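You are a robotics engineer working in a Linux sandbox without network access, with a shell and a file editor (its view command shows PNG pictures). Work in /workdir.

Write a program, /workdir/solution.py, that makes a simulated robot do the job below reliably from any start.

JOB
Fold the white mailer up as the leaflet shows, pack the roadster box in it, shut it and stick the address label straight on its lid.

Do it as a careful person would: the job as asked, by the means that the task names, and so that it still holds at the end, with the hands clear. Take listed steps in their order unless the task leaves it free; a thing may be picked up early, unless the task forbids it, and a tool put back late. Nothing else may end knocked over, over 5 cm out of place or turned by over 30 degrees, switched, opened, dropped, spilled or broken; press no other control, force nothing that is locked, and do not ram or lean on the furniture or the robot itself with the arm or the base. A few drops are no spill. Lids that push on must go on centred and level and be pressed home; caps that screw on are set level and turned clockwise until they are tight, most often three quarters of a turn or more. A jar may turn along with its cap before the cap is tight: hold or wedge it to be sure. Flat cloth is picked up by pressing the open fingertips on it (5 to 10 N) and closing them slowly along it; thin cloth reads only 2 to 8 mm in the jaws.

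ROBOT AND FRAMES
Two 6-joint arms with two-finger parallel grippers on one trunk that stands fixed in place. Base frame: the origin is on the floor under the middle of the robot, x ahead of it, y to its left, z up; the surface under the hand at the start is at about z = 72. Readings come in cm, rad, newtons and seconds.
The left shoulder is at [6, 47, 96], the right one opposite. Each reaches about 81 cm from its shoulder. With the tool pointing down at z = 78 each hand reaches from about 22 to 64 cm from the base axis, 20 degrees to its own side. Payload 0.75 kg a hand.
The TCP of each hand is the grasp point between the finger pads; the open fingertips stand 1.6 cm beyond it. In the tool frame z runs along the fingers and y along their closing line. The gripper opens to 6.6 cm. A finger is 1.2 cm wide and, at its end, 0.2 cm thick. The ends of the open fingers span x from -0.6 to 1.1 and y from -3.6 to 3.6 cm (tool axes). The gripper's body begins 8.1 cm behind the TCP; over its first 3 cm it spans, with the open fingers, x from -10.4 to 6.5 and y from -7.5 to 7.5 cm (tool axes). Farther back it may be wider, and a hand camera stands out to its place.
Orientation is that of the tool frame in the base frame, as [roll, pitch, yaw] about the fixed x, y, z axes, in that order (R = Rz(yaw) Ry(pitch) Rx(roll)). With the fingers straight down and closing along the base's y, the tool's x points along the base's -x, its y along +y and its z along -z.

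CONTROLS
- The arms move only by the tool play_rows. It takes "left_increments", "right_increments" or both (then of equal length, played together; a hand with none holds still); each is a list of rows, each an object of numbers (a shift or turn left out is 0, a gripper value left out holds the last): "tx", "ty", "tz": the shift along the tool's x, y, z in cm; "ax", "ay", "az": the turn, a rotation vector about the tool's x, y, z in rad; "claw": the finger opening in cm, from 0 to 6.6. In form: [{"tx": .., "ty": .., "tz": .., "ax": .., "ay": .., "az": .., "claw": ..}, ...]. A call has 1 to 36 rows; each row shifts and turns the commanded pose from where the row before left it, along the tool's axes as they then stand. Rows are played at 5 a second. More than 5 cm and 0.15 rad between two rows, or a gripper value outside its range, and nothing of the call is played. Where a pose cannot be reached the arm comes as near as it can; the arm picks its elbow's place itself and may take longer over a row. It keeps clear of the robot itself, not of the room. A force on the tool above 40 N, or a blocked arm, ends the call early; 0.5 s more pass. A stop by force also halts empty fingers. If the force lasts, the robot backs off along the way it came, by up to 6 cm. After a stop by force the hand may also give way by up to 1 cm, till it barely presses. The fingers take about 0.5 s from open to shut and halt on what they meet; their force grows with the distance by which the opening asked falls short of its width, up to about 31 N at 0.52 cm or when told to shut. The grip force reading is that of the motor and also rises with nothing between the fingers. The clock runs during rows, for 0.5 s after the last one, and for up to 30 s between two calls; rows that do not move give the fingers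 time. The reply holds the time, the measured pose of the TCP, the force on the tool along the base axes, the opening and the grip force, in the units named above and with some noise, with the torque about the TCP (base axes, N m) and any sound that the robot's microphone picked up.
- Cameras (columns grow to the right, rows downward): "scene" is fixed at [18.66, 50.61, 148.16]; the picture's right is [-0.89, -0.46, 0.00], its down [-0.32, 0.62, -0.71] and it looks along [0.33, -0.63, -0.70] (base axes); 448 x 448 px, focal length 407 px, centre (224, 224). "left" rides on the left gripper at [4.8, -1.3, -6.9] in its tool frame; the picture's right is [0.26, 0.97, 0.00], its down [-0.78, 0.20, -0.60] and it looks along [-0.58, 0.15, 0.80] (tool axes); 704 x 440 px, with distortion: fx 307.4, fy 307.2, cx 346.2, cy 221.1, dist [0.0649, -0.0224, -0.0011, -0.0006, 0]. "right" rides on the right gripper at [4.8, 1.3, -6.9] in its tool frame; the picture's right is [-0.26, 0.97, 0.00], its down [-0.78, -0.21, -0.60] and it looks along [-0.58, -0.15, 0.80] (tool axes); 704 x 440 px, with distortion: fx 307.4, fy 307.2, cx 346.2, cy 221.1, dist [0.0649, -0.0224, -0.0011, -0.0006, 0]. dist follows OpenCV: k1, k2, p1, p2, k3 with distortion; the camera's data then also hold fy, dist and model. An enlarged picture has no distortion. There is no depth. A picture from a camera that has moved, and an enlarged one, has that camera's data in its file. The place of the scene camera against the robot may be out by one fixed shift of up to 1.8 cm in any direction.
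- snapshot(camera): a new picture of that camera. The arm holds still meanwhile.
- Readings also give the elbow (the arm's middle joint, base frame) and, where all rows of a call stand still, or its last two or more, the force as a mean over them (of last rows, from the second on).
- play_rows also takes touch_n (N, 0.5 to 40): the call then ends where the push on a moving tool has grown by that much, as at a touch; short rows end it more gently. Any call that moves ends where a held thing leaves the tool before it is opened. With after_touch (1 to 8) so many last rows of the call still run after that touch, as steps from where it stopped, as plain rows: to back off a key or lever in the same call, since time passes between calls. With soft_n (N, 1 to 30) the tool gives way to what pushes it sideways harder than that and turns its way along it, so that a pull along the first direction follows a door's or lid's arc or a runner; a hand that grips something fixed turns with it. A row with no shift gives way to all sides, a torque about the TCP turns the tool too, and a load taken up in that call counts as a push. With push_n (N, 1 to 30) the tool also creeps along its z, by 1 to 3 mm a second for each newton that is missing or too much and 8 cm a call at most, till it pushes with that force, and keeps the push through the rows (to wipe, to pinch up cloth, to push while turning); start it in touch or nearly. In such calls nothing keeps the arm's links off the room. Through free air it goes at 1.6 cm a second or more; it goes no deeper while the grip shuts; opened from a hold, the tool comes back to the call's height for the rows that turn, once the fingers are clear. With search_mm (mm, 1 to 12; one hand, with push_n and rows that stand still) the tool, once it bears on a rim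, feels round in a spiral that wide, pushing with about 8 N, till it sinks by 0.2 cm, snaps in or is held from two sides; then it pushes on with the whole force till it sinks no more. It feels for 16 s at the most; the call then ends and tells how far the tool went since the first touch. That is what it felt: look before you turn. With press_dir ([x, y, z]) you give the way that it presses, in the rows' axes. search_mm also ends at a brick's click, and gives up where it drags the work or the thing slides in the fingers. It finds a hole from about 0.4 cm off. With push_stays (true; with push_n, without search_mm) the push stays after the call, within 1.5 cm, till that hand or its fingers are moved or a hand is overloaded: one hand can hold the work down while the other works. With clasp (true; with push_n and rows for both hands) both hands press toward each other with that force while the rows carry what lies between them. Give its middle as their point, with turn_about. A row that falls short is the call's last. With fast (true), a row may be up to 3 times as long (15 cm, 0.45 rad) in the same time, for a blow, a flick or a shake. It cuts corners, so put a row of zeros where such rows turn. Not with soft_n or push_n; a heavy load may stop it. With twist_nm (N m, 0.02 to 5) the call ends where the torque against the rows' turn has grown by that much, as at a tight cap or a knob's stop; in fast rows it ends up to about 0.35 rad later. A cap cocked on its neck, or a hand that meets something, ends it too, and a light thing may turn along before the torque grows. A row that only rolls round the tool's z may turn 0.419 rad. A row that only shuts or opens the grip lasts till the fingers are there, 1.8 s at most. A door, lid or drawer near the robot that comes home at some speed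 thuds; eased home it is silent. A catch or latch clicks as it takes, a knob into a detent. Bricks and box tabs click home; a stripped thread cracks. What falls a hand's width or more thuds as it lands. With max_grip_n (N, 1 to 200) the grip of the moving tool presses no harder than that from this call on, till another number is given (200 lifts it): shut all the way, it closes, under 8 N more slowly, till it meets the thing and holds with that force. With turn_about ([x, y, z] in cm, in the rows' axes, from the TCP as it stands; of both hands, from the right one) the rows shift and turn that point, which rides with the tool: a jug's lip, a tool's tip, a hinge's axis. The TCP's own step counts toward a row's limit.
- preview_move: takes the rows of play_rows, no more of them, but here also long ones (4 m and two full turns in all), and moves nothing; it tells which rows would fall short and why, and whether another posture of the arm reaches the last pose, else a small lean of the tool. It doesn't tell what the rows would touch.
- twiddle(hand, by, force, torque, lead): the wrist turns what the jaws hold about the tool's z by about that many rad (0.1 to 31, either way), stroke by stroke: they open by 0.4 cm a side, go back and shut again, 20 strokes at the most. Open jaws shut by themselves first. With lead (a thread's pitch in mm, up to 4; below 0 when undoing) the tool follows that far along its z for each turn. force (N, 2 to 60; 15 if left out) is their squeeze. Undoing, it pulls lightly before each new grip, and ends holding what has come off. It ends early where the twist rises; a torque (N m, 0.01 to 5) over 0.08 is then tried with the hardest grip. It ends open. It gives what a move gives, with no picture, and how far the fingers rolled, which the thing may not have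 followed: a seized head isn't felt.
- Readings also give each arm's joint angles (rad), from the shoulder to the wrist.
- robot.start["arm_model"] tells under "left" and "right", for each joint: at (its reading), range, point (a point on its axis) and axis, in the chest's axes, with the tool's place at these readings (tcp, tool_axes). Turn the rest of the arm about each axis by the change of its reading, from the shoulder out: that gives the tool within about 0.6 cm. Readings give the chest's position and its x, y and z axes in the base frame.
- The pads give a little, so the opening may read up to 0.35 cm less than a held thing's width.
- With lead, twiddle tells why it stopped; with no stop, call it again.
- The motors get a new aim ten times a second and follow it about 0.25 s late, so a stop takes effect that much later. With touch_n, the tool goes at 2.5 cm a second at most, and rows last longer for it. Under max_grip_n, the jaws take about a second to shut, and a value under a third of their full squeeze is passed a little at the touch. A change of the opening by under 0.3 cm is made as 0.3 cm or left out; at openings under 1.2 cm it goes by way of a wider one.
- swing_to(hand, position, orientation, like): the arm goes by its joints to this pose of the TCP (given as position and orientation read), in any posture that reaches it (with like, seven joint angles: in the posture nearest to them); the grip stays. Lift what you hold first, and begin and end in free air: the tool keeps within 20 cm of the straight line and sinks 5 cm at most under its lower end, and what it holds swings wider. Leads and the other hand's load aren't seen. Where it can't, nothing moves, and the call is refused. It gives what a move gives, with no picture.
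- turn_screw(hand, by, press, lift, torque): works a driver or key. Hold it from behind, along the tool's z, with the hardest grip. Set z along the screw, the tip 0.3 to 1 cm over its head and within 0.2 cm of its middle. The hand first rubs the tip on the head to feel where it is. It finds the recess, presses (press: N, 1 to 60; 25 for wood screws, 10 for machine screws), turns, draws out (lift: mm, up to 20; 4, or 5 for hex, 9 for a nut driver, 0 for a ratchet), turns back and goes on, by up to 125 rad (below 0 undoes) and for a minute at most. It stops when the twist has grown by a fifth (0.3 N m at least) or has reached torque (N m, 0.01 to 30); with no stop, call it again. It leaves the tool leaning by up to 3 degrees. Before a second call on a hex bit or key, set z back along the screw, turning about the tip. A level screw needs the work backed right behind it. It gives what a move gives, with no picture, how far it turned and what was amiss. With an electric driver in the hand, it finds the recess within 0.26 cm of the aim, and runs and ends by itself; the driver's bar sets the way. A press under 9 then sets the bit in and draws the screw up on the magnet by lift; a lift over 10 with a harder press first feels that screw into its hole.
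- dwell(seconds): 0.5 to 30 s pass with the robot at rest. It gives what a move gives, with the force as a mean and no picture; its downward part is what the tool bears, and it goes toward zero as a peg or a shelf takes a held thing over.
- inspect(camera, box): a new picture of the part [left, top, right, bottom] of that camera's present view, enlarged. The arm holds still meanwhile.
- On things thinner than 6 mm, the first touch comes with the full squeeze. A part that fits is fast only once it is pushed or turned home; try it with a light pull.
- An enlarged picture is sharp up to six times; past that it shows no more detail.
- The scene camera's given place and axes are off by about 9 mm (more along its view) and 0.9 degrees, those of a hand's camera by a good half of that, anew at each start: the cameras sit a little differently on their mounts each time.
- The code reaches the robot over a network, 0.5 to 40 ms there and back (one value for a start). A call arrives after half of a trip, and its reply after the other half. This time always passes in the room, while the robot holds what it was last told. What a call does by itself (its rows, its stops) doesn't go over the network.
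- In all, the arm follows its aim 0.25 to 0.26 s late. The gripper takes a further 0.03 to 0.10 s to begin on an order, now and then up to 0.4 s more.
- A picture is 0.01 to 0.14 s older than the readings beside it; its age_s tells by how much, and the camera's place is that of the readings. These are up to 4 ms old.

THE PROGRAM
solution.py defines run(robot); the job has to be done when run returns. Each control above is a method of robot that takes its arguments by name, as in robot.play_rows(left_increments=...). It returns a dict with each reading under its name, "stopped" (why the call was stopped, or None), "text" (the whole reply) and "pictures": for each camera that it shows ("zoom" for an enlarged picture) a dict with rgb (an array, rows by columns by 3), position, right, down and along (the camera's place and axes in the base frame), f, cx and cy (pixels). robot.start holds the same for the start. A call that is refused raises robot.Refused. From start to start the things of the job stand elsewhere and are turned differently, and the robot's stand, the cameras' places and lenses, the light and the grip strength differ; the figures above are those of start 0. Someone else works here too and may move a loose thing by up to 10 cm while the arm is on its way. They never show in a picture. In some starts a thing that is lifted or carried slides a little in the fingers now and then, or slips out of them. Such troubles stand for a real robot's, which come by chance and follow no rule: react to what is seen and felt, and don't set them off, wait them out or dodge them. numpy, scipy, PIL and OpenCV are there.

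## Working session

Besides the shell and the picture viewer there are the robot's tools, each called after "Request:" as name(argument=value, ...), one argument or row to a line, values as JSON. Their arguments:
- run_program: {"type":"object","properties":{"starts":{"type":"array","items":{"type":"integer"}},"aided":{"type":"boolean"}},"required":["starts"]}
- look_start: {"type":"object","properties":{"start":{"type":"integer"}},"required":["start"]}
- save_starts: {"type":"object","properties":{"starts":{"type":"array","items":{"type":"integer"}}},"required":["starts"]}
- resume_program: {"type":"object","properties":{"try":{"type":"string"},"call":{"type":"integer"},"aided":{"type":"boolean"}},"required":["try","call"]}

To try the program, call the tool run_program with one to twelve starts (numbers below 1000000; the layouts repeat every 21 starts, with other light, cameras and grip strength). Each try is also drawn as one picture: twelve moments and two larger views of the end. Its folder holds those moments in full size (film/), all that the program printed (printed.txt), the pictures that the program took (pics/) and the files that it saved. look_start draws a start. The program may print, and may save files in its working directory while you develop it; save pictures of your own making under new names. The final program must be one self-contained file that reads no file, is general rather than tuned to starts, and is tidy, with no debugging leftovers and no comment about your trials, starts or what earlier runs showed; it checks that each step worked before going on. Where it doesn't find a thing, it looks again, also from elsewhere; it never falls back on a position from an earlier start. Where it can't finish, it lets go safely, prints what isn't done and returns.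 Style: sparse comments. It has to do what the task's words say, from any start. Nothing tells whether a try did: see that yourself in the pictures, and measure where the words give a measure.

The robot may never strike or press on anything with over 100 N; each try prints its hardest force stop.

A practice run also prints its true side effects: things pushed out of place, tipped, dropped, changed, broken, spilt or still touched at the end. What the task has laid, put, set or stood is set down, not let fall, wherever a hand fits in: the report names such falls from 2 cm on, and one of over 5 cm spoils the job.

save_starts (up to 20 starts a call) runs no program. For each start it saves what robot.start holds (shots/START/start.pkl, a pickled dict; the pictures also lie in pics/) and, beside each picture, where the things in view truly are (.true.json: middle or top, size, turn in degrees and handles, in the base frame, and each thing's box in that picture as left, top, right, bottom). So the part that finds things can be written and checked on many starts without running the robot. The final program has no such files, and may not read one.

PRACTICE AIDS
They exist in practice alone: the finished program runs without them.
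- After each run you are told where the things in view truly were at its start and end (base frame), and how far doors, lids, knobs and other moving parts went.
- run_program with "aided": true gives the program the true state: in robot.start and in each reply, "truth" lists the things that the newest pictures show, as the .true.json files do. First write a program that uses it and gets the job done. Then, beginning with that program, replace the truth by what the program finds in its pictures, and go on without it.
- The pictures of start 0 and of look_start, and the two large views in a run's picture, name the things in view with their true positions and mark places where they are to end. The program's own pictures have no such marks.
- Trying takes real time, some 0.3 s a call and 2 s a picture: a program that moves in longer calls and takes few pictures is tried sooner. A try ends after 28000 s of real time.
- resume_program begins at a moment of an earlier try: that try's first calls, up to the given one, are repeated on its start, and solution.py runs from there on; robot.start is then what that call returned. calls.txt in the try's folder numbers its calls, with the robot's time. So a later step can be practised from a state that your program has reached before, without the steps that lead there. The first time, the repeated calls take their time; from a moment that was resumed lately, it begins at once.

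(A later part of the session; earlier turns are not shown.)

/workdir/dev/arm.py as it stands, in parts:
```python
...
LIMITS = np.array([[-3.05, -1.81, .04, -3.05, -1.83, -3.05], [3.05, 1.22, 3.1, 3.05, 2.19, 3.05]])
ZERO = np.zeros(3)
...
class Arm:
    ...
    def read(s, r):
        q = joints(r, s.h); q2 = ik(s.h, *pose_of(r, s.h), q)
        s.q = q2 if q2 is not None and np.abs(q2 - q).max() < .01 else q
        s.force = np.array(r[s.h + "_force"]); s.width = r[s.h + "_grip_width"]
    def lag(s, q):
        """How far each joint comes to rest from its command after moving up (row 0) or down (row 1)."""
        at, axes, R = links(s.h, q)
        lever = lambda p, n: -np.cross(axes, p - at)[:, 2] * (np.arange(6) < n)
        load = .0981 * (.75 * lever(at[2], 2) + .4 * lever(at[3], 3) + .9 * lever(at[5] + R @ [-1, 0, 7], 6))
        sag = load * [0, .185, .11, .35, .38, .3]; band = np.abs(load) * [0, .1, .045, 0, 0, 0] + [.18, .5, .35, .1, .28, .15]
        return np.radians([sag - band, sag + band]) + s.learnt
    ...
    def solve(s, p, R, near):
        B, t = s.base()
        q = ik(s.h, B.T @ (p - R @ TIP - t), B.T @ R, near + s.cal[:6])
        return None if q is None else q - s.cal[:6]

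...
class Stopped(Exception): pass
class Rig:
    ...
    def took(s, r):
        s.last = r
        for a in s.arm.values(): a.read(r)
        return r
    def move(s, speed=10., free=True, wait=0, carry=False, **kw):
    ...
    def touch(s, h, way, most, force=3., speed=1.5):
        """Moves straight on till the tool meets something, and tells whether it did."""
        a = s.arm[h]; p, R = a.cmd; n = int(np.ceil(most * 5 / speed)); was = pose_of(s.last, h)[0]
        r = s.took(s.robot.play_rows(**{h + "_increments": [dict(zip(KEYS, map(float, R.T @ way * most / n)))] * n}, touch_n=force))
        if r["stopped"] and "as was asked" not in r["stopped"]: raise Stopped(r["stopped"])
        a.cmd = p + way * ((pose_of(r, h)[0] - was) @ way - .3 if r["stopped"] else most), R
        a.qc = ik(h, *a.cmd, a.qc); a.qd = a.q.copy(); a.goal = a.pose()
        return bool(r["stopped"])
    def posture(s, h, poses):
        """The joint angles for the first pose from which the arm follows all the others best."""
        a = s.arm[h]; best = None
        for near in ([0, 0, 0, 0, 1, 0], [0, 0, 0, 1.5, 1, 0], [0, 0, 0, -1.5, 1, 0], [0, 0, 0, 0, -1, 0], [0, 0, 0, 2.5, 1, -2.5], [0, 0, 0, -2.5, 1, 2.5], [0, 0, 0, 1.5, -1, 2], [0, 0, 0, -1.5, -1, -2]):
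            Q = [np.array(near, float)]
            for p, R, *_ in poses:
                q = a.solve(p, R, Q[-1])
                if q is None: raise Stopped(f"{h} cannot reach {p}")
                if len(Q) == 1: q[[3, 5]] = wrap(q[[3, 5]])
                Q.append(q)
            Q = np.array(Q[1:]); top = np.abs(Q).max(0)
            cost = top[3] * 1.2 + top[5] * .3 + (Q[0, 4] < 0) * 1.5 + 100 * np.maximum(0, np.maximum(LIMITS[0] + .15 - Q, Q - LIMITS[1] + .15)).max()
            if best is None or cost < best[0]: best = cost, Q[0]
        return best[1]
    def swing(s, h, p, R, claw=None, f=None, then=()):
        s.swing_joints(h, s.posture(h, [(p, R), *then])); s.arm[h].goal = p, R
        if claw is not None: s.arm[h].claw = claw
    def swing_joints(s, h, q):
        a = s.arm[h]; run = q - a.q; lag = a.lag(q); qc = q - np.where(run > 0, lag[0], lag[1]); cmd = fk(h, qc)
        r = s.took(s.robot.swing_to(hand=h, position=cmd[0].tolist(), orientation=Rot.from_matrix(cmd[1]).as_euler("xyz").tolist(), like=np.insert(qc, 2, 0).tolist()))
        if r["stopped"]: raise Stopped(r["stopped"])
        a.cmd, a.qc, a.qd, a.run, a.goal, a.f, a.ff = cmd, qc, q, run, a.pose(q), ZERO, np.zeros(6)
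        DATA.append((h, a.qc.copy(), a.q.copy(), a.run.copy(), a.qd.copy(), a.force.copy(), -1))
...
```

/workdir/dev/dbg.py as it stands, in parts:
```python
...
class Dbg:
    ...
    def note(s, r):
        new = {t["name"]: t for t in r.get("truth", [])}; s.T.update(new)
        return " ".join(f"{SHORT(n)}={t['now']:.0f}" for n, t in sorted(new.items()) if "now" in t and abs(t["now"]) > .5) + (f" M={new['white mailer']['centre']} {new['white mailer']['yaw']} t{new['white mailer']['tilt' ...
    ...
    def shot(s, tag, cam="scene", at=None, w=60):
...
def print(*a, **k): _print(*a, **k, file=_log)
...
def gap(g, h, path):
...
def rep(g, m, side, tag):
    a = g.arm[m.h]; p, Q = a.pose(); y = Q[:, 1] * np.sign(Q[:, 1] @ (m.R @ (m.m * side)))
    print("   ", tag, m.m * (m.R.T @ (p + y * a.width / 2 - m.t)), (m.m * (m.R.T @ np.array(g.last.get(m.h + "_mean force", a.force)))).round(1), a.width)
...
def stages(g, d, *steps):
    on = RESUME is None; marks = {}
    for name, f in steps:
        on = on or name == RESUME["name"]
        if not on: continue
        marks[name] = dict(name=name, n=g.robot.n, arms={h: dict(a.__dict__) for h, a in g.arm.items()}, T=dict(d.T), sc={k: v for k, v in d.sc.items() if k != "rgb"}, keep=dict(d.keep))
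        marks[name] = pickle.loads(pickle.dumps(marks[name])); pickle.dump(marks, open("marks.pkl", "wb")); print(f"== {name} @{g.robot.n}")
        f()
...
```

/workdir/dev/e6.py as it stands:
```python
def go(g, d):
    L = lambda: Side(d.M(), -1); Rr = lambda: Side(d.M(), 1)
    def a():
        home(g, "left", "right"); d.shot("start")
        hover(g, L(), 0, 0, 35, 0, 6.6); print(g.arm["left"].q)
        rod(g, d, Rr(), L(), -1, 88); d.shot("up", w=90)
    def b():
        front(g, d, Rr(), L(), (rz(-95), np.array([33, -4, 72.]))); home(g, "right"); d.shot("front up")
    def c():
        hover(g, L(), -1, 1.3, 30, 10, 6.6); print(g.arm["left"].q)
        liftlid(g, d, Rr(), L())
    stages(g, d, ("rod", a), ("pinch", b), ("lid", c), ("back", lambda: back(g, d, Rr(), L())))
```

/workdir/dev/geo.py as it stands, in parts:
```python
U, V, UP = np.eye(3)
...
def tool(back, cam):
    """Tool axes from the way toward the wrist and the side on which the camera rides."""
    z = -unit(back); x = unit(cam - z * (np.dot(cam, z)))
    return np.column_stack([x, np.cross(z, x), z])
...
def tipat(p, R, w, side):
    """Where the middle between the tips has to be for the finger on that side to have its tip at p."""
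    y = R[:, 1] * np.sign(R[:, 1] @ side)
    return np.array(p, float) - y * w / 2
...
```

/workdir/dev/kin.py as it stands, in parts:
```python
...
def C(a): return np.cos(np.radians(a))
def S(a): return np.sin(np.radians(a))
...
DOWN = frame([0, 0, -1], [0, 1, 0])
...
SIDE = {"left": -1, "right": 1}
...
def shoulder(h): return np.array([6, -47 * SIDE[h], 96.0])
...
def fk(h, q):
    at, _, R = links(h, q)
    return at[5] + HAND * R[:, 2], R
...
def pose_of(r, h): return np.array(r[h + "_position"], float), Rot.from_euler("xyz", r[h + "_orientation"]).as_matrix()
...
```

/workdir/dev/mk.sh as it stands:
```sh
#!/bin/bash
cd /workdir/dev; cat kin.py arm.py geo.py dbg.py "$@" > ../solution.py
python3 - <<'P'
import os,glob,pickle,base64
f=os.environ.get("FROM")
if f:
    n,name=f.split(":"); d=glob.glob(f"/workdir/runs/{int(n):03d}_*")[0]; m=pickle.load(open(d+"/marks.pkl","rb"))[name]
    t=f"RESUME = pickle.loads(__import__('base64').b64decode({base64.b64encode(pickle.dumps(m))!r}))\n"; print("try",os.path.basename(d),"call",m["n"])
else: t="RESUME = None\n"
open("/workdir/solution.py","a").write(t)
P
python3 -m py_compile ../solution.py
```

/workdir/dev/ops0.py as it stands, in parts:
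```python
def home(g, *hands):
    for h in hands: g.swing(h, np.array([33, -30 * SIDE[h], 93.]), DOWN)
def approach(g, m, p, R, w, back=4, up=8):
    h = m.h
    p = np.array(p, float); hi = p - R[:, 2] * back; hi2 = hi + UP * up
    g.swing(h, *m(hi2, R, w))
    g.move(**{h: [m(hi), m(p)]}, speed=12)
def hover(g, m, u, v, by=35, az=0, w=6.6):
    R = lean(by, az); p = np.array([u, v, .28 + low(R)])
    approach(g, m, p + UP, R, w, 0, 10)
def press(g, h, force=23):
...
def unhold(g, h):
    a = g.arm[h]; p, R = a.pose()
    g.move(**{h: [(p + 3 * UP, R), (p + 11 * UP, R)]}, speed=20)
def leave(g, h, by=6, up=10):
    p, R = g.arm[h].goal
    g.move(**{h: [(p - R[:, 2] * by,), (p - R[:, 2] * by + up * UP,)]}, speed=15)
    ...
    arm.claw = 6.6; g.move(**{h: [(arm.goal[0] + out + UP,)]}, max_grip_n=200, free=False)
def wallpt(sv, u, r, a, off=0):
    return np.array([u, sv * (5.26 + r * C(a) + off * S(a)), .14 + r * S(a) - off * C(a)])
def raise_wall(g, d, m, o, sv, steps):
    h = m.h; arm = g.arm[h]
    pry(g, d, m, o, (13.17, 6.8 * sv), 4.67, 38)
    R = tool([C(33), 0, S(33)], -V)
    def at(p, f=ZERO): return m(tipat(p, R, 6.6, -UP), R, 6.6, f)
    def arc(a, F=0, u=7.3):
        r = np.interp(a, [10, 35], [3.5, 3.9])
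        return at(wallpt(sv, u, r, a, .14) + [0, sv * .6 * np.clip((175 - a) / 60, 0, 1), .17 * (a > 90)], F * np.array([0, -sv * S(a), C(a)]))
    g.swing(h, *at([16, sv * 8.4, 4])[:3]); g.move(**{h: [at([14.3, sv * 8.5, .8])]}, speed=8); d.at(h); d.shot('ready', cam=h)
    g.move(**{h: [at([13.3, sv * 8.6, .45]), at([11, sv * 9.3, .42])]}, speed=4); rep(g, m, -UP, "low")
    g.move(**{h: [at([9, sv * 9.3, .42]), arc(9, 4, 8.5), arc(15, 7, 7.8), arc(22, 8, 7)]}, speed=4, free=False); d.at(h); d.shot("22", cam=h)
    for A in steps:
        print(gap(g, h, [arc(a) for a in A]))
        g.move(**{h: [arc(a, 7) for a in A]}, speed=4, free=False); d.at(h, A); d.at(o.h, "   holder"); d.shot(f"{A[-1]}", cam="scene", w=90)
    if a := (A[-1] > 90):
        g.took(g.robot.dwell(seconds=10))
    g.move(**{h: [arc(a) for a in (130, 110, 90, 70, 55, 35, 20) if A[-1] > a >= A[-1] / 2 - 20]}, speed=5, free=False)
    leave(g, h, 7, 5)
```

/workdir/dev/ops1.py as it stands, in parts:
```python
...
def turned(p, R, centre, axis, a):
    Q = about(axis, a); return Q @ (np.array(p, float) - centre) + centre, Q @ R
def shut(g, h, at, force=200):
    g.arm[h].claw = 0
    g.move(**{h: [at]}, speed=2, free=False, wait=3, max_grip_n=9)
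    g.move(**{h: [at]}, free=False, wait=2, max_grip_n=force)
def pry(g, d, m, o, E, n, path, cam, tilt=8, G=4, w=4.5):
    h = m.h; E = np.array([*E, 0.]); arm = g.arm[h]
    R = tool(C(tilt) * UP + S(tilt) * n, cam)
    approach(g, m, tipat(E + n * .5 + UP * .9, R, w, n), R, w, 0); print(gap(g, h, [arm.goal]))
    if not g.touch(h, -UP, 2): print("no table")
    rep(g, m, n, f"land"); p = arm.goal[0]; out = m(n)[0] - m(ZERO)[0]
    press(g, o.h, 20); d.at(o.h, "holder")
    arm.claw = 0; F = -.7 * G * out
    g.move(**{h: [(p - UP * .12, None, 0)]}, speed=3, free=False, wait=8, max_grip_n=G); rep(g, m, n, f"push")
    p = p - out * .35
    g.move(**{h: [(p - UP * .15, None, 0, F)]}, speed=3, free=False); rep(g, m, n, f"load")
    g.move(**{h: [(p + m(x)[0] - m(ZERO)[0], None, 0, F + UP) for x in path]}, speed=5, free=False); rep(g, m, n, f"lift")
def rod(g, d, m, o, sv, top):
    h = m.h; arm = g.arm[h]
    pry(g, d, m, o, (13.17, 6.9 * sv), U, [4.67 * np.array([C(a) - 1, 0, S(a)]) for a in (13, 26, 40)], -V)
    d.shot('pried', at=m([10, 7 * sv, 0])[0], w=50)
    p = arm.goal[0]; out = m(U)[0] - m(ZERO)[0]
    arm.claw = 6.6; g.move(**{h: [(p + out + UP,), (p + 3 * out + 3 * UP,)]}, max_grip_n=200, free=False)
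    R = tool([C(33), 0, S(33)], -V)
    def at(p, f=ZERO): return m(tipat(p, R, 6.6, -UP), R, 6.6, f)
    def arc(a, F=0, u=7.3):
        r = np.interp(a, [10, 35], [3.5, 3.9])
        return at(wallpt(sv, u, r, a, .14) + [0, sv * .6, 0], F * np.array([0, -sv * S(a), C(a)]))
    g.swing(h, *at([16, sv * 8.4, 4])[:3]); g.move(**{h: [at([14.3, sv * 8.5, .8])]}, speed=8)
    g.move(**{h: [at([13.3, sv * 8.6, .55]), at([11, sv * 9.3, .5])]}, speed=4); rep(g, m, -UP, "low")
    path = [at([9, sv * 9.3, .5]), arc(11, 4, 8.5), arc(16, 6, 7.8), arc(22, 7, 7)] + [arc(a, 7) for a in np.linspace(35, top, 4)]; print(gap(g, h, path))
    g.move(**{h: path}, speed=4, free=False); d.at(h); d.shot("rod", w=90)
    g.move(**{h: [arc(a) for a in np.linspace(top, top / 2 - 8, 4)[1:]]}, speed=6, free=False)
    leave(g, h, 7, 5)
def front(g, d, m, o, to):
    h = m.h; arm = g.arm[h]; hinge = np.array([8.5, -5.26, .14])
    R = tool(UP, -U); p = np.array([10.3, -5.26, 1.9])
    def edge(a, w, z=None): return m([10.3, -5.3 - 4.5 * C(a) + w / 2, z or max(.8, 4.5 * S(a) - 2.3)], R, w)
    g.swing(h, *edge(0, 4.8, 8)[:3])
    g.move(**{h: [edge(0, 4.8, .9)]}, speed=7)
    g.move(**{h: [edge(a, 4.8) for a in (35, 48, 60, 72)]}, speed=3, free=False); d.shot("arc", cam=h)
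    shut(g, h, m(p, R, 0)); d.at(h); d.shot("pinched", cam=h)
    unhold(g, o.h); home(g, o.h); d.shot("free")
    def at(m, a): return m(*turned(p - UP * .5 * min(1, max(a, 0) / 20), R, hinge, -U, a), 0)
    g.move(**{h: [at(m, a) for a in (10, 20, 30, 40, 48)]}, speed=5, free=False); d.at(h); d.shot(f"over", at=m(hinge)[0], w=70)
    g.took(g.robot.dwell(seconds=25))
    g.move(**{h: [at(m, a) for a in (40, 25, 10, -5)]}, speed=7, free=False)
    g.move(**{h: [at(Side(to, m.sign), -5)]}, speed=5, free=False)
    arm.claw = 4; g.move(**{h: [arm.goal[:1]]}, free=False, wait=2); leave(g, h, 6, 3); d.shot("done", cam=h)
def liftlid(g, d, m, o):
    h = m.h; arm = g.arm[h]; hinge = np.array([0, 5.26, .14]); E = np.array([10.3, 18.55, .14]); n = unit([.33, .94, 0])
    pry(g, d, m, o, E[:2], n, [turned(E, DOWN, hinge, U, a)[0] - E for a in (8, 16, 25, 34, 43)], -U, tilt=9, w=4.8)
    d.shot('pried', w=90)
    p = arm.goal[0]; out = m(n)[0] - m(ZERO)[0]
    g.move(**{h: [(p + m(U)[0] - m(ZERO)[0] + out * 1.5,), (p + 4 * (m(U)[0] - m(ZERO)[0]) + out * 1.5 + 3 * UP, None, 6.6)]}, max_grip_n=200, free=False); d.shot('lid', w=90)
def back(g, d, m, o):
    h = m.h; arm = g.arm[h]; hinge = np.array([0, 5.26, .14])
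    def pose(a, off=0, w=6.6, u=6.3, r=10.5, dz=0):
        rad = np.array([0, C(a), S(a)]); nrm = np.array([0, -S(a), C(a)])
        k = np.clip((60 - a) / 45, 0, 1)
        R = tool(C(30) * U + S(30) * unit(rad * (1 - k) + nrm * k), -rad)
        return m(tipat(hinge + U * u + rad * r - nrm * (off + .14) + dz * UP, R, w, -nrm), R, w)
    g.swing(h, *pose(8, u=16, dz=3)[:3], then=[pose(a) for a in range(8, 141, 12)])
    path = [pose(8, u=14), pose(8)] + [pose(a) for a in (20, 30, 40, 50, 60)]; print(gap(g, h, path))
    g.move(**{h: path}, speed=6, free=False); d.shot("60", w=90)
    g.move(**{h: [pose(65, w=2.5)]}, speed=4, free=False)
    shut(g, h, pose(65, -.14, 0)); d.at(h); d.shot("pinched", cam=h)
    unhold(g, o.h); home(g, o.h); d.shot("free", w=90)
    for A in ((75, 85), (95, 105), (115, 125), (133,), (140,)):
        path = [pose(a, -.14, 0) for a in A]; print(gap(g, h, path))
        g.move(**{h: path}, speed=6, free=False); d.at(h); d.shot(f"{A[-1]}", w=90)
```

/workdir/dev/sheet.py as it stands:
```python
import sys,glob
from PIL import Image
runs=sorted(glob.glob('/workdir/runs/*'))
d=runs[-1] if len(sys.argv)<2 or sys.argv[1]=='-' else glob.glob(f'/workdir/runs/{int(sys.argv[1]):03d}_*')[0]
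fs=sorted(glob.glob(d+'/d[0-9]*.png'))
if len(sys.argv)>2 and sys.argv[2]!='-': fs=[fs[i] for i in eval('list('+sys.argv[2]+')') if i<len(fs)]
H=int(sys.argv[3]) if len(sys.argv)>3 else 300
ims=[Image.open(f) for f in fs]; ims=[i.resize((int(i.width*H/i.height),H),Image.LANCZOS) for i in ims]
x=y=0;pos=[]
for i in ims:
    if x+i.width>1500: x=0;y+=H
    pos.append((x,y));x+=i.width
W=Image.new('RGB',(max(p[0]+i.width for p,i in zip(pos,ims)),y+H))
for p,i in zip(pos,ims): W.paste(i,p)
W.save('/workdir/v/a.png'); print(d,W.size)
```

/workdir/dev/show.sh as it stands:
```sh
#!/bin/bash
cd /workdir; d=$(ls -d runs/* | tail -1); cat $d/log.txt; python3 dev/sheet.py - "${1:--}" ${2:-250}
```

```bash
cd /workdir; dev/show.sh
```

```text
== lid @43
[ 0.88  0.91  1.27  0.75  0.75 -1.36]
gap 6.9 body z 8.2 q4..6 [0.1 1.2 2.2] [0.1 1.2 2.2]
    land [10.15 19.02  0.28] [ 2.9 -3.9  0.3] 4.79
    holder l tip [1.23 1.61 0.49] err [ 0.03  0.17 -0.09] F [ 3.4  2.6 18. ] w 6.61
    push [ 9.69 17.71  0.88] [ 2.5 -2.8  1.2] 1.5
    load [ 9.71 15.98  0.59] [-6.2  9.7 -0.3] 0.0
    lift [ 9.71 12.11 10.03] [-6.2  7.9 -2.1] 0.0
[0] pried: FW=81 LOW=1 RBE=1 RFE=5 ROW=1 RWT=1 M=[33.3, -3.8, 72.1] -95.0 t0
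[1] lid: FW=81 LOW=1 RBE=1 RFE=5 ROW=1 RWT=1 M=[33.3, -3.8, 72.1] -95.0 t0
== back @56
STOPPED stopped (right hand): the force on the tool passed its limit at 40 N (the readings are from after the stop); the commanded pose is now the measured one
     l tip [1.25 1.58 0.55] err [ 0.05  0.15 -0.03] F [0.7 0.6 2.5] w 6.61
     r tip [18.23 27.24  8.55] err [ 3.69 13.08 -4.14] F [ 0.4 -1.3  0.4] w 6.51
[2] stop: FW=81 LOW=1 RBE=1 RFE=5 ROW=1 RWT=1 M=[33.3, -3.8, 72.1] -95.0 t0
[3] stop: FW=81 LOW=1 RBE=1 RFE=5 ROW=1 RWT=1 M=[33.3, -3.8, 72.1] -95.0 t0
[4] stop: FW=81 LOW=1 RBE=1 RFE=5 ROW=1 RWT=1 M=[33.3, -3.8, 72.1] -95.0 t0
/workdir/runs/046_start8 (1150, 500)
```

```bash
cd /workdir/dev; python3 - <<'E'
s=open('arm.py').read()
a=s.index("        a.cmd = p + way *"); b=s.index("        return bool(r")
s=s[:a]+'''        a.run = a.q - a.qd; a.qd = a.q.copy(); a.goal = a.pose()
        a.qc = a.q - np.where(a.run > 0, *a.lag(a.q)); a.cmd = fk(h, a.qc)
'''+s[b:]
s=s.replace("; was = pose_of(s.last, h)[0]","")
s=s.replace("    def posture(",'''    def jaws(s, h, claw, rows=3, **kw):
        s.arm[h].claw = claw
        s.took(s.robot.play_rows(**{h + "_increments": [dict(claw=claw)] * rows}, **kw))
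        return s.arm[h].width
    def aloft(s, h, p, R):
        """The same tool pose, high enough for the wrist to turn freely."""
        w = p - 21.6 * R[:, 2] - shoulder(h); up = max(0, 10 - w[2])
        flat = w * [1, 1, 0]; most = np.sqrt(57 ** 2 - (w[2] + up) ** 2)
        return p + up * np.array([0, 0, 1]) - flat * max(0, 1 - most / np.linalg.norm(flat)), R
    def goto(s, h, path, speed=20, then=()):
        """Up, over by the joints, and down along the path."""
        a = s.arm[h]; top = s.aloft(h, *a.goal)
        if np.linalg.norm(top[0] - a.goal[0]) > 2: s.swing_joints(h, s.follow(h, a.q, [a.goal, top])[-1])
        top = s.aloft(h, *path[0][:2]); Q = s.follow(h, s.posture(h, [*path, *then]), [path[0], top])
        s.swing_joints(h, Q[-1])
        if len(path[0]) > 2 and path[0][2] is not None and abs(path[0][2] - a.claw) > .05: s.jaws(h, path[0][2], 1, max_grip_n=200)
        s.swing_joints(h, Q[0]); a.goal = path[0][:2]
        if path[1:]: s.move(**{h: path[1:]}, speed=speed)
    def follow(s, h, q, poses):
        Q = [q]
        for (p0, R, *_), (p1, *_) in zip(poses, poses[1:]):
            for k in np.linspace(0, 1, 9)[1:]:
                q = s.arm[h].solve(p0 + (p1 - p0) * k, R, Q[-1])
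                if q is None: raise Stopped(f"{h} cannot reach {p1}")
                Q.append(np.clip(q, LIMITS[0] + .05, LIMITS[1] - .05))
        return Q
    def posture(''')
s=s.replace('''            for p, R, *_ in poses:
                q = a.solve(p, R, Q[-1])''','''            for p, R2, *_ in poses:
                R = R if R2 is None else R2; q = a.solve(p, R, Q[-1])''')
open('arm.py','w').write(s)
s=open('ops1.py').read()
s=s.replace('''    arm.claw = 0; F = -.7 * G * out
    g.move(**{h: [(p - UP * .12, None, 0)]}, speed=3, free=False, wait=8, max_grip_n=G); rep(g, m, n, f"push")
    p = p - out * .35
    g.move(**{h: [(p - UP * .15, None, 0, F)]}, speed=3, free=False); rep(g, m, n, f"load")
''','''    F = -.7 * G * out
    g.jaws(h, 0, 9, max_grip_n=G); rep(g, m, n, f"push")
    p = p - out * .35
    g.move(**{h: [(p - UP * .1, None, 0, F)]}, speed=3, free=False); rep(g, m, n, f"load")
''')
s=s.replace("g.swing(h, *pose(8, u=16, dz=3)[:3], then=","g.goto(h, [pose(8, u=16, dz=4)], then=")
s=s.replace("g.swing(h, *at([16, sv * 8.4, 4])[:3]);","g.goto(h, [at([16, sv * 8.4, 4])]);")
s=s.replace("g.swing(h, *edge(0, 4.8, 8)[:3])","g.goto(h, [edge(0, 4.8, 7)])")
open('ops1.py','w').write(s)
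s=open('ops0.py').read()
s=s[:s.index("def pry(")]+s[s.index("def wallpt"):s.index("def raise_wall")]
s=s.replace('''    g.swing(h, *m(hi2, R, w))
    g.move(**{h: [m(hi), m(p)]}, speed=12)''','''    g.goto(h, [m(hi2, R, w), m(hi, R), m(p, R)], 12)''').replace("back=4, up=8","back=4, up=4").replace("R, w, 0, 10)","R, w, 0, 6)")
s=s.replace("g.swing(h, np.array([33, -30 * SIDE[h], 93.]), DOWN)","g.goto(h, [(np.array([30, -32 * SIDE[h], 93.]), DOWN)])")
open('ops0.py','w').write(s)
E
FROM=44:lid ./mk.sh ops0.py ops1.py e6.py
```

```text
try 044_start8 call 43
```

Request:
resume_program(
  try="044_start8",
  call=43,
  aided=true,
)

```text
start 8: the program ran to its end; ended at 141 s after 39 calls; force stops 0; side effects: none; picture: runs/047_start8/film.png
truly, at the start (base frame, cm): white mailer middle [37.9, -1.5, 72.1], turned -85.0 degrees; roadster box middle [53.6, 31.9, 73.7], turned 41.0 degrees; white mailer inside top [38.3, -1.5, 72.3], turned -85.0 degrees; address label middle [52.9, -34.6, 79.5], turned -79.0 degrees; white mailer left outer wall middle [36.9, 9.7, 72.1], turned to -0.0 degrees (shut 90.0, open 0.0); white mailer left wall top middle [36.6, 12.4, 72.1], turned to 0.0 degrees (shut 90.0, open 0.0); white mailer left front ear middle [29.4, 8.5, 72.1], turned to -0.0 degrees (shut 90.0, open 0.0); white mailer left inner wall middle [36.4, 15.1, 72.1], turned to 0.0 degrees (shut 90.0, open 0.0); white mailer left back ear middle [44.4, 9.9, 72.1], turned to 0.0 degrees (shut 90.0, open 0.0); white mailer right front ear middle [31.3, -12.9, 72.1], turned to -0.0 degrees (shut 90.0, open 0.0); white mailer front wall middle [30.3, -2.2, 72.1], turned to 0.0 degrees (shut 90.0, open 0.0); white mailer right outer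 wall middle [38.9, -12.7, 72.1], turned to -0.0 degrees (shut 90.0, open 0.0); white mailer right wall top middle [39.1, -15.4, 72.1], turned to 0.0 degrees (shut 90.0, open 0.0); white mailer right inner wall middle [39.4, -18.1, 72.1], turned to 0.0 degrees (shut 90.0, open 0.0); white mailer back wall middle [45.5, -0.8, 72.1], turned to -0.0 degrees (shut 90.0, open 0.0); white mailer left lid wing middle [52.2, 9.2, 72.1], turned to 0.0 degrees (shut 90.0, open 0.0)
truly, at the end (base frame, cm): white mailer middle [33.0, -3.4, 72.2], turned -95.0 degrees; roadster box middle [53.6, 31.9, 73.7], turned 41.0 degrees; white mailer inside top [33.4, -3.5, 72.3], turned -95.0 degrees; address label middle [52.9, -34.6, 79.5], turned -79.0 degrees; white mailer right front ear middle [26.6, -13.6, 74.4], turned to 5.1 degrees (shut 90.0, open 0.0); white mailer right outer wall middle [32.0, -14.6, 72.2], turned to 0.4 degrees (shut 90.0, open 0.0); white mailer front wall middle [27.4, -2.9, 74.5], turned to 80.6 degrees (shut 90.0, open 0.0); white mailer right wall top middle [31.7, -17.4, 72.2], turned to 1.0 degrees (shut 90.0, open 0.0); white mailer right inner wall middle [31.4, -20.0, 72.3], turned to -0.0 degrees (shut 90.0, open 0.0); white mailer right back ear middle [39.5, -14.8, 72.2], turned to 1.3 degrees (shut 90.0, open 0.0); white mailer back wall middle [40.6, -4.1, 72.2], turned to 0.1 degrees (shut 90.0, open 0.0); white mailer left front ear middle [28.4, 7.8, 74.4], turned to -1.2 degrees (shut 90.0, open 0.0); white mailer right lid wing middle [47.3, -14.2, 72.2], turned to 0.0 degrees (shut 90.0, open 0.0); white mailer left outer wall middle [34.1, 7.8, 72.2], turned to 0.6 degrees (shut 90.0, open 0.0); white mailer lid middle [48.1,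 -4.8, 72.2], turned to -0.1 degrees (shut 90.0, open 0.0); white mailer left back ear middle [41.5, 6.6, 72.2], turned to 0.6 degrees (shut 90.0, open 0.0)
truly, parts that move: white mailer left outer wall turns from 90 (shut) to 0 (open) degrees: -0 at the start, -0 to 0.9 on the way, 0.6 at the end; white mailer left wall top turns from 90 (shut) to 0 (open) degrees: 0 at the start, 0 to 0 on the way, -0 at the end; white mailer left front ear turns from 90 (shut) to 0 (open) degrees: -0 at the start, -1.2 to -0 on the way, -1.2 at the end; white mailer left inner wall turns from 90 (shut) to 0 (open) degrees: 0 at the start, 0 to 0 on the way, -0 at the end; white mailer left back ear turns from 90 (shut) to 0 (open) degrees: 0 at the start, 0 to 0.6 on the way, 0.6 at the end; white mailer right front ear turns from 90 (shut) to 0 (open) degrees: -0 at the start, -0 to 5.1 on the way, 5.1 at the end; white mailer front wall turns from 90 (shut) to 0 (open) degrees: 0 at the start, 0 to 80.8 on the way, 80.6 at the end; white mailer right outer wall turns from 90 (shut) to 0 (open) degrees: -0 at the start, -0 to 1 on the way, 0.4 at the end
```

```bash
cd /workdir; dev/show.sh
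```

```text
== lid @43
[ 0.88  0.9   1.28  0.75  0.74 -1.37]
gap 6.9 body z 8.2 q4..6 [0.1 1.2 2.2] [0.1 1.2 2.2]
    land [10.34 19.13  0.3 ] [ 1.6 -3.6  0.7] 4.79
    holder l tip [1.12 1.5  0.5 ] err [-0.04  0.13 -0.08] F [ 0.2 -2.5 16.6] w 6.61
    push [11.15 18.36  0.72] [ 1.9  4.1 -0.4] 1.26
    load [ 9.96 15.45  0.64] [-2.5  3.8 -2. ] 0.0
    lift [ 9.86 11.95 10.3 ] [-4.8  5.4 -2.2] 0.0
[0] pried: FW=81 LBE=1 LOW=1 RBE=1 RFE=5 RWT=1 M=[33.2, -3.7, 72.1] -95.0 t0
[1] lid: FW=81 LBE=1 LOW=1 RBE=1 RFE=5 RWT=1 M=[33.2, -3.7, 72.1] -95.0 t0
== back @59
gap 2.5 body z 1.5 q4..6 [-1.7 -1.1  1.3] [-1.3 -0.8  2.1]
[2] 60: FW=81 LBE=1 LOW=1 RBE=1 RFE=5 RWT=1 M=[33.2, -3.7, 72.1] -95.0 t0
     r tip [6.15 9.94 9.84] err [-0.15  0.25  0.18] F [ 0.5 -2.4  1.7] w 0.0
[3] pinched: FW=81 LBE=1 LOW=1 RBE=1 RFE=5 RWT=1 M=[33.2, -3.7, 72.1] -95.0 t0
[4] free: FW=81 LBE=1 RBE=1 RFE=5 RWT=1 M=[33.0, -3.4, 72.2] -95.0 t0
gap 38.9 body z 7.9 q4..6 [-1.6 -1.   0.8] [-1.4 -0.9  1. ]
     r tip [ 6.62  6.48 10.5 ] err [ 0.04  0.08 -0.1 ] F [-2.   4.7 -4.1] w 0.0
[5] 85: FW=81 LBE=1 RBE=1 RFE=5 RWT=1 M=[33.0, -3.4, 72.2] -95.0 t0
gap 38.1 body z 7.9 q4..6 [-1.2 -0.8  0.1] [-0.9 -0.8  0.5]
     r tip [ 6.55  2.83 10.28] err [-0.03  0.07 -0.  ] F [-2.2  3.5 -3.9] w 0.0
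[6] 105: FW=81 LBE=1 LFE=-1 LOW=1 RBE=1 RFE=5 RWT=1 M=[33.0, -3.4, 72.2] -95.0 t0
gap 38.1 body z 5.6 q4..6 [-0.6 -1.  -0.6] [-0.4 -0.9 -0.3]
     r tip [ 6.56 -0.38  8.82] err [-0.02  0.16  0.08] F [-2.1  1.8  2.5] w 0.0
[7] 125: FW=81 LBE=1 LOW=1 RBE=1 RFE=5 RWT=1 M=[33.0, -3.4, 72.2] -95.0 t0
gap 38.5 body z 3.7 q4..6 [-0.2 -1.1 -0.8] [-0.2 -1.1 -0.8]
     r tip [ 6.64 -1.53  7.9 ] err [0.06 0.14 0.08] F [-1.9  1.4  3.2] w 0.0
[8] 133: FW=81 LBE=1 LOW=1 RBE=1 RFE=5 RWT=1 M=[33.0, -3.4, 72.2] -95.0 t0
gap 39.2 body z 2.0 q4..6 [-0.1 -1.2 -0.9] [-0.1 -1.2 -0.9]
     r tip [ 6.63 -2.19  7.13] err [0.05 0.37 0.24] F [-2.3  1.2  2.4] w 0.0
[9] 140: FW=81 LBE=1 LOW=1 RBE=1 RFE=5 RWT=1 M=[33.0, -3.4, 72.2] -95.0 t0
/workdir/runs/047_start8 (1400, 500)
```

```bash
cd /workdir/dev; python3 - <<'E'
s=open('ops1.py').read()
a=s.index("    F = -.7 * G * out"); b=s.index("def rod")
s=s[:a]+'''    F = -G * out
    g.jaws(h, w - 1.2, 2); rep(g, m, n, f"push")
    g.move(**{h: [(p, None, None, F - 2 * UP)]}, speed=3, free=False); rep(g, m, n, f"load")
    for x in path:
        g.move(**{h: [(p + m(x)[0] - m(ZERO)[0], None, None, F + UP)]}, speed=5, free=False); rep(g, m, n, f"lift"); d.shot("lift", at=m(E)[0], w=40)
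'''+s[b:]
s=s.replace("tilt=8, G=4, w=4.5","tilt=8, G=6, w=5.5").replace("-U, tilt=9, w=4.8)","-U)")
open('ops1.py','w').write(s)
s=open('e6.py').read()
s=s.replace(''', ("back", lambda: back(g, d, Rr(), L())))''',''', ("back", lambda: d.note(g.last) or (d.T["white mailer back wall"]["now"] > 8 and back(g, d, Rr(), L()))))''')
open('e6.py','w').write(s)
E
FROM=44:lid ./mk.sh ops0.py ops1.py e6.py
```

```text
try 044_start8 call 43
```

Request:
resume_program(
  try="044_start8",
  call=43,
  aided=true,
)

```text
start 8: the program ran to its end; ended at 110 s after 25 calls; force stops 0; side effects: parcel is still touched; picture: runs/048_start8/film.png
truly, at the start (base frame, cm): white mailer middle [37.9, -1.5, 72.1], turned -85.0 degrees; roadster box middle [53.6, 31.9, 73.7], turned 41.0 degrees; white mailer inside top [38.3, -1.5, 72.3], turned -85.0 degrees; address label middle [52.9, -34.6, 79.5], turned -79.0 degrees; white mailer left outer wall middle [36.9, 9.7, 72.1], turned to -0.0 degrees (shut 90.0, open 0.0); white mailer left wall top middle [36.6, 12.4, 72.1], turned to 0.0 degrees (shut 90.0, open 0.0); white mailer left front ear middle [29.4, 8.5, 72.1], turned to -0.0 degrees (shut 90.0, open 0.0); white mailer left inner wall middle [36.4, 15.1, 72.1], turned to 0.0 degrees (shut 90.0, open 0.0); white mailer left back ear middle [44.4, 9.9, 72.1], turned to 0.0 degrees (shut 90.0, open 0.0); white mailer right front ear middle [31.3, -12.9, 72.1], turned to -0.0 degrees (shut 90.0, open 0.0); white mailer front wall middle [30.3, -2.2, 72.1], turned to 0.0 degrees (shut 90.0, open 0.0); white mailer right outer wall middle [38.9, -12.7, 72.1], turned to -0.0 degrees (shut 90.0, open 0.0); white mailer right wall top middle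 [39.1, -15.4, 72.1], turned to 0.0 degrees (shut 90.0, open 0.0); white mailer right inner wall middle [39.4, -18.1, 72.1], turned to 0.0 degrees (shut 90.0, open 0.0); white mailer back wall middle [45.5, -0.8, 72.1], turned to -0.0 degrees (shut 90.0, open 0.0); white mailer left lid wing middle [52.2, 9.2, 72.1], turned to 0.0 degrees (shut 90.0, open 0.0)
truly, at the end (base frame, cm): white mailer middle [33.0, -3.7, 72.1], turned -96.0 degrees; roadster box middle [53.6, 31.9, 73.7], turned 41.0 degrees; white mailer inside top [33.4, -3.7, 72.3], turned -96.0 degrees; address label middle [52.9, -34.6, 79.5], turned -79.0 degrees; white mailer back wall middle [40.6, -4.4, 72.2], turned to 0.3 degrees (shut 90.0, open 0.0); white mailer front wall middle [27.4, -3.1, 74.5], turned to 80.6 degrees (shut 90.0, open 0.0); white mailer right outer wall middle [31.9, -14.9, 72.2], turned to 0.5 degrees (shut 90.0, open 0.0); white mailer right back ear middle [39.4, -15.1, 72.2], turned to 1.3 degrees (shut 90.0, open 0.0); white mailer left outer wall middle [34.2, 7.5, 72.2], turned to 1.0 degrees (shut 90.0, open 0.0); white mailer right front ear middle [26.5, -13.8, 74.4], turned to 5.1 degrees (shut 90.0, open 0.0); white mailer left back ear middle [41.6, 6.3, 72.2], turned to 0.7 degrees (shut 90.0, open 0.0); white mailer left front ear middle [28.5, 7.6, 74.4], turned to -1.2 degrees (shut 90.0, open 0.0); white mailer lid middle [48.1, -5.2, 72.3], turned to 0.7 degrees (shut 90.0, open 0.0); white mailer right wall top middle [31.6, -17.6, 72.2], turned to 0.9 degrees (shut 90.0, open 0.0); white mailer left wall top middle [34.4, 10.3, 72.2], turned to -0.0 degrees (shut 90.0, open 0.0); white mailer right lid wing middle [47.3, -14.6, 72.3], turned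 to 0.7 degrees (shut 90.0, open 0.0)
truly, parts that move: white mailer left outer wall turns from 90 (shut) to 0 (open) degrees: -0 at the start, -0 to 1 on the way, 1 at the end; white mailer left wall top turns from 90 (shut) to 0 (open) degrees: 0 at the start, 0 to 0 on the way, -0 at the end; white mailer left front ear turns from 90 (shut) to 0 (open) degrees: -0 at the start, -1.2 to -0 on the way, -1.2 at the end; white mailer left inner wall turns from 90 (shut) to 0 (open) degrees: 0 at the start, 0 to 0 on the way, -0 at the end; white mailer left back ear turns from 90 (shut) to 0 (open) degrees: 0 at the start, 0 to 0.7 on the way, 0.7 at the end; white mailer right front ear turns from 90 (shut) to 0 (open) degrees: -0 at the start, -0 to 5.1 on the way, 5.1 at the end; white mailer front wall turns from 90 (shut) to 0 (open) degrees: 0 at the start, 0 to 80.8 on the way, 80.6 at the end; white mailer right outer wall turns from 90 (shut) to 0 (open) degrees: -0 at the start, -0 to 1 on the way, 0.5 at the end
```

```bash
cd /workdir; dev/show.sh
```

```text
== lid @43
[ 0.88  0.91  1.27  0.75  0.75 -1.36]
gap 6.6 body z 8.3 q4..6 [0.1 1.1 2.2] [0.1 1.1 2.2]
    land [10.4  19.1   0.32] [ 1.9 -3.7  1.2] 5.49
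    holder l tip [1.04 1.54 0.5 ] err [ 0.02  0.26 -0.08] F [ 4.5  2.1 16.2] w 6.61
    push [10.55 18.75  0.39] [ 1.6 -0.1 -0.2] 4.3
    load [10.51 18.71  0.37] [ 1.3 10.4 -0.1] 4.38
    lift [10.75 18.09  2.74] [-2.4 11.6 -2.3] 4.38
[0] lift: BW=6 FW=81 LBE=1 LOW=1 LID=6 RBE=1 RFE=5 RLW=4 RWT=1 M=[33.0, -3.7, 72.1] -96.0 t0
    lift [ 9.73 16.42  4.39] [-5.5  7.1 -3.5] 4.3
[1] lift: FW=81 LBE=1 LOW=1 LID=1 RBE=1 RFE=5 RLW=1 RWT=1 M=[33.0, -3.7, 72.1] -96.0 t0
    lift [ 9.72 15.77  6.35] [-4.9  5.9 -3. ] 4.3
[2] lift: FW=81 LBE=1 LOW=1 LID=1 RBE=1 RFE=5 RLW=1 RWT=1 M=[33.0, -3.7, 72.1] -96.0 t0
    lift [ 9.67 14.74  8.18] [-4.8  6.1 -2.2] 4.3
[3] lift: FW=81 LBE=1 LOW=1 LID=1 RBE=1 RFE=5 RLW=1 RWT=1 M=[33.0, -3.7, 72.1] -96.0 t0
    lift [ 9.61 13.34  9.8 ] [-5.5  5.5 -2.9] 4.3
[4] lift: FW=81 LBE=1 LOW=1 LID=1 RBE=1 RFE=5 RLW=1 RWT=1 M=[33.0, -3.7, 72.1] -96.0 t0
[5] pried: FW=81 LBE=1 LFE=-1 LOW=1 LID=1 RBE=1 RFE=5 RLW=1 RWT=1 M=[33.0, -3.7, 72.1] -96.0 t0
[6] lid: FW=81 LBE=1 LFE=-1 LOW=1 LID=1 RBE=1 RFE=5 RLW=1 RWT=1 M=[33.0, -3.7, 72.1] -96.0 t0
== back @68
/workdir/runs/048_start8 (1500, 500)
```

```bash
cd /workdir/dev; python3 - <<'E'
s=open('ops1.py').read()
a=s.index("    for x in path:"); b=s.index("def rod")
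s=s[:a]+'''    g.move(**{h: [(p + m(x)[0] - m(ZERO)[0], None, None, F + UP) for x in path]}, speed=speed, free=False); rep(g, m, n, f"lift")
'''+s[b:]
s=s.replace("G=6, w=5.5","G=6, w=5.5, speed=5")
s=s.replace("[turned(E, DOWN, hinge, U, a)[0] - E for a in (8, 16, 25, 34, 43)], -U)","[turned(turned(E, DOWN, hinge + 4.81 * V, U, a * .9)[0], DOWN, hinge, U, a)[0] - E for a in (6, 12, 19, 26, 33)], -U, speed=12)")
open('ops1.py','w').write(s)
E
FROM=44:lid ./mk.sh ops0.py ops1.py e6.py
```

```text
try 044_start8 call 43
```

Request:
resume_program(
  try="044_start8",
  call=43,
  aided=true,
)

```text
start 8: the program ran to its end; ended at 103 s after 16 calls; force stops 1, the hardest at 40 N; side effects: parcel is still touched; picture: runs/049_start8/film.png
truly, at the start (base frame, cm): white mailer middle [37.9, -1.5, 72.1], turned -85.0 degrees; roadster box middle [53.6, 31.9, 73.7], turned 41.0 degrees; white mailer inside top [38.3, -1.5, 72.3], turned -85.0 degrees; address label middle [52.9, -34.6, 79.5], turned -79.0 degrees; white mailer left outer wall middle [36.9, 9.7, 72.1], turned to -0.0 degrees (shut 90.0, open 0.0); white mailer left wall top middle [36.6, 12.4, 72.1], turned to 0.0 degrees (shut 90.0, open 0.0); white mailer left front ear middle [29.4, 8.5, 72.1], turned to -0.0 degrees (shut 90.0, open 0.0); white mailer left inner wall middle [36.4, 15.1, 72.1], turned to 0.0 degrees (shut 90.0, open 0.0); white mailer left back ear middle [44.4, 9.9, 72.1], turned to 0.0 degrees (shut 90.0, open 0.0); white mailer right front ear middle [31.3, -12.9, 72.1], turned to -0.0 degrees (shut 90.0, open 0.0); white mailer front wall middle [30.3, -2.2, 72.1], turned to 0.0 degrees (shut 90.0, open 0.0); white mailer right outer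 wall middle [38.9, -12.7, 72.1], turned to -0.0 degrees (shut 90.0, open 0.0); white mailer right wall top middle [39.1, -15.4, 72.1], turned to 0.0 degrees (shut 90.0, open 0.0); white mailer right inner wall middle [39.4, -18.1, 72.1], turned to 0.0 degrees (shut 90.0, open 0.0); white mailer back wall middle [45.5, -0.8, 72.1], turned to -0.0 degrees (shut 90.0, open 0.0); white mailer left lid wing middle [52.2, 9.2, 72.1], turned to 0.0 degrees (shut 90.0, open 0.0)
truly, at the end (base frame, cm): white mailer middle [33.0, -3.8, 72.2], turned -96.0 degrees; roadster box middle [53.6, 31.9, 73.7], turned 41.0 degrees; white mailer inside top [33.4, -3.9, 72.3], turned -96.0 degrees; address label middle [52.9, -34.6, 79.5], turned -79.0 degrees; white mailer right lid wing middle [47.2, -14.8, 72.2], turned to 1.3 degrees (shut 90.0, open 0.0); white mailer back wall middle [40.6, -4.6, 72.1], turned to -0.0 degrees (shut 90.0, open 0.0); white mailer front wall middle [27.4, -3.2, 74.5], turned to 80.6 degrees (shut 90.0, open 0.0); white mailer right back ear middle [39.4, -15.3, 72.2], turned to 1.3 degrees (shut 90.0, open 0.0); white mailer lid middle [48.1, -5.4, 72.2], turned to 0.1 degrees (shut 90.0, open 0.0); white mailer right outer wall middle [31.8, -15.0, 72.2], turned to 0.6 degrees (shut 90.0, open 0.0); white mailer tuck flap middle [55.1, -6.1, 72.2], turned to -0.0 degrees (shut 90.0, open 0.0); white mailer left outer wall middle [34.1, 7.4, 72.2], turned to 0.9 degrees (shut 90.0, open 0.0); white mailer right front ear middle [26.5, -13.9, 74.4], turned to 5.1 degrees (shut 90.0, open 0.0); white mailer left back ear middle [41.6, 6.1, 72.2], turned to 0.6 degrees (shut 90.0, open 0.0); white mailer left front ear middle [28.5, 7.5, 74.4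], turned to -1.2 degrees (shut 90.0, open 0.0); white mailer right wall top middle [31.5, -17.7, 72.2], turned to 0.9 degrees (shut 90.0, open 0.0)
truly, parts that move: white mailer left outer wall turns from 90 (shut) to 0 (open) degrees: -0 at the start, -0 to 0.9 on the way, 0.9 at the end; white mailer left wall top turns from 90 (shut) to 0 (open) degrees: 0 at the start, 0 to 0 on the way, -0 at the end; white mailer left front ear turns from 90 (shut) to 0 (open) degrees: -0 at the start, -1.2 to -0 on the way, -1.2 at the end; white mailer left inner wall turns from 90 (shut) to 0 (open) degrees: 0 at the start, 0 to 0 on the way, -0 at the end; white mailer left back ear turns from 90 (shut) to 0 (open) degrees: 0 at the start, 0 to 0.6 on the way, 0.6 at the end; white mailer right front ear turns from 90 (shut) to 0 (open) degrees: -0 at the start, -0 to 5.1 on the way, 5.1 at the end; white mailer front wall turns from 90 (shut) to 0 (open) degrees: 0 at the start, 0 to 80.8 on the way, 80.6 at the end; white mailer right outer wall turns from 90 (shut) to 0 (open) degrees: -0 at the start, -0 to 1 on the way, 0.6 at the end
```

```bash
cd /workdir; dev/show.sh
```

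```text
== lid @43
[ 0.88  0.91  1.27  0.75  0.75 -1.36]
gap 6.6 body z 8.3 q4..6 [0.1 1.1 2.2] [0.1 1.1 2.2]
    land [10.26 19.05  0.29] [ 2.  -3.7  0.9] 5.49
    holder l tip [0.95 1.44 0.49] err [-0.04  0.17 -0.09] F [ 0.  -2.5 17.8] w 6.58
    push [10.43 18.75  0.4 ] [-0.2  2.9  0. ] 4.3
    load [10.38 18.71  0.38] [2.  9.1 0.3] 4.38
STOPPED stopped in row 2 (left hand): the force on the tool passed its limit at 40 N (the readings are from after the stop); the commanded pose is now the measured one
     l tip [1.07 1.28 0.56] err [ 0.08  0.01 -0.01] F [1.  3.2 0.8] w 6.61
     r tip [10.47 16.42  1.28] err [0.19 0.09 0.63] F [ 4.6 -5.7  1.8] w 4.3
[0] stop: FW=81 LBE=1 LFE=-1 LOW=1 RBE=1 RFE=5 RLW=1 ROW=1 RWT=1 M=[33.0, -3.8, 72.2] -96.0 t0
[1] stop: FW=81 LBE=1 LFE=-1 LOW=1 RBE=1 RFE=5 RLW=1 ROW=1 RWT=1 M=[33.0, -3.8, 72.2] -96.0 t0
[2] stop: FW=81 LBE=1 LFE=-1 LOW=1 RBE=1 RFE=5 RLW=1 ROW=1 RWT=1 M=[33.0, -3.8, 72.2] -96.0 t0
/workdir/runs/049_start8 (1050, 250)
```

```bash
cd /workdir/dev; python3 - <<'E'
s=open('ops1.py').read()
a=s.index("def rod"); b=s.index("def front"); c=s.index("def liftlid")
s=s[:a]+'''def rod(g, d, m, o, sv, top, then=()):
    h = m.h; arm = g.arm[h]
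    pry(g, d, m, o, (13.17, 6.9 * sv), U, [4.67 * np.array([C(a) - 1, 0, S(a)]) for a in (13, 26, 40)], -V)
    d.shot('pried', at=m([10, 7 * sv, 0])[0], w=50)
    p = arm.goal[0]; out = m(U)[0] - m(ZERO)[0]
    arm.claw = 6.6; g.move(**{h: [(p + out + UP,), (p + 3 * out + 3 * UP,)]}, max_grip_n=200, free=False)
    R = tool([C(33), 0, S(33)], -V)
    def at(p, f=ZERO): return m(tipat(p, R, 6.6, -UP), R, 6.6, f)
    def arc(a, F=0, u=7.3):
        r = np.interp(a, [10, 35], [3.5, 3.9])
        return at(wallpt(sv, u, r, a, .14) + [0, sv * .6, 0], F * np.array([0, -sv * S(a), C(a)]))
    g.goto(h, [at([16, sv * 8.4, 4])], then=then); g.move(**{h: [at([14.3, sv * 8.5, .8])]}, speed=8)
    g.move(**{h: [at([13.3, sv * 8.6, .55]), at([11, sv * 9.3, .5])]}, speed=4); rep(g, m, -UP, "low")
    path = [at([9, sv * 9.3, .5]), arc(11, 4, 8.5), arc(16, 6, 7.8), arc(22, 7, 7)] + [arc(a, 7) for a in np.linspace(35, top, 4)]; print(gap(g, h, path))
    g.move(**{h: path}, speed=4, free=False); d.at(h); d.shot("rod", w=90)
    if then: return
    g.move(**{h: [arc(a) for a in np.linspace(top, top / 2 - 8, 4)[1:]]}, speed=6, free=False)
    leave(g, h, 7, 5)
'''+s[b:c]+'''def back(g, d, m, o):
    h = m.h; arm = g.arm[h]; hinge = np.array([0, 5.26, .14])
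    def pose(a, off=0, w=6.6, u=6.5, r=10.5, F=0, tilt=30):
        rad = np.array([0, C(a), S(a)]); nrm = np.array([0, -S(a), C(a)])
        R = tool(C(tilt) * U + S(tilt) * rad, -rad)
        return m(tipat(hinge + U * u + rad * r - nrm * (off + .14), R, w, -nrm), R, w, F * nrm)
    rod(g, d, m, o, 1, 55, then=[pose(a) for a in range(55, 141, 12)])
    path = [pose(55, r=4.3, F=6, tilt=35), pose(55, r=7, F=4), pose(55, F=2), pose(65, w=2.5, F=2)]; print(gap(g, h, path))
    for x in path: g.move(**{h: [x]}, speed=6, free=False); d.at(h); d.shot("out", w=90)
    shut(g, h, pose(65, -.14, 0)); d.at(h); d.shot("pinched", cam=h)
    unhold(g, o.h); home(g, o.h); d.shot("free", w=90)
    for A in ((75, 85), (95, 105), (115, 125), (133,), (140,)):
        path = [pose(a, -.14, 0) for a in A]; print(gap(g, h, path))
        g.move(**{h: path}, speed=6, free=False); d.at(h); d.shot(f"{A[-1]}", w=90)
'''
open('ops1.py','w').write(s)
s=open('e6.py').read()
s=s[:s.index("    def c():")]+'''    def c():
        hover(g, L(), 0, 1.3, 30, 0, 6.6); print(g.arm["left"].q)
        back(g, d, Rr(), L())
    stages(g, d, ("rod", a), ("pinch", b), ("lid", c))
'''
open('e6.py','w').write(s)
E
FROM=44:lid ./mk.sh ops0.py ops1.py e6.py
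```

```text
try 044_start8 call 43
```

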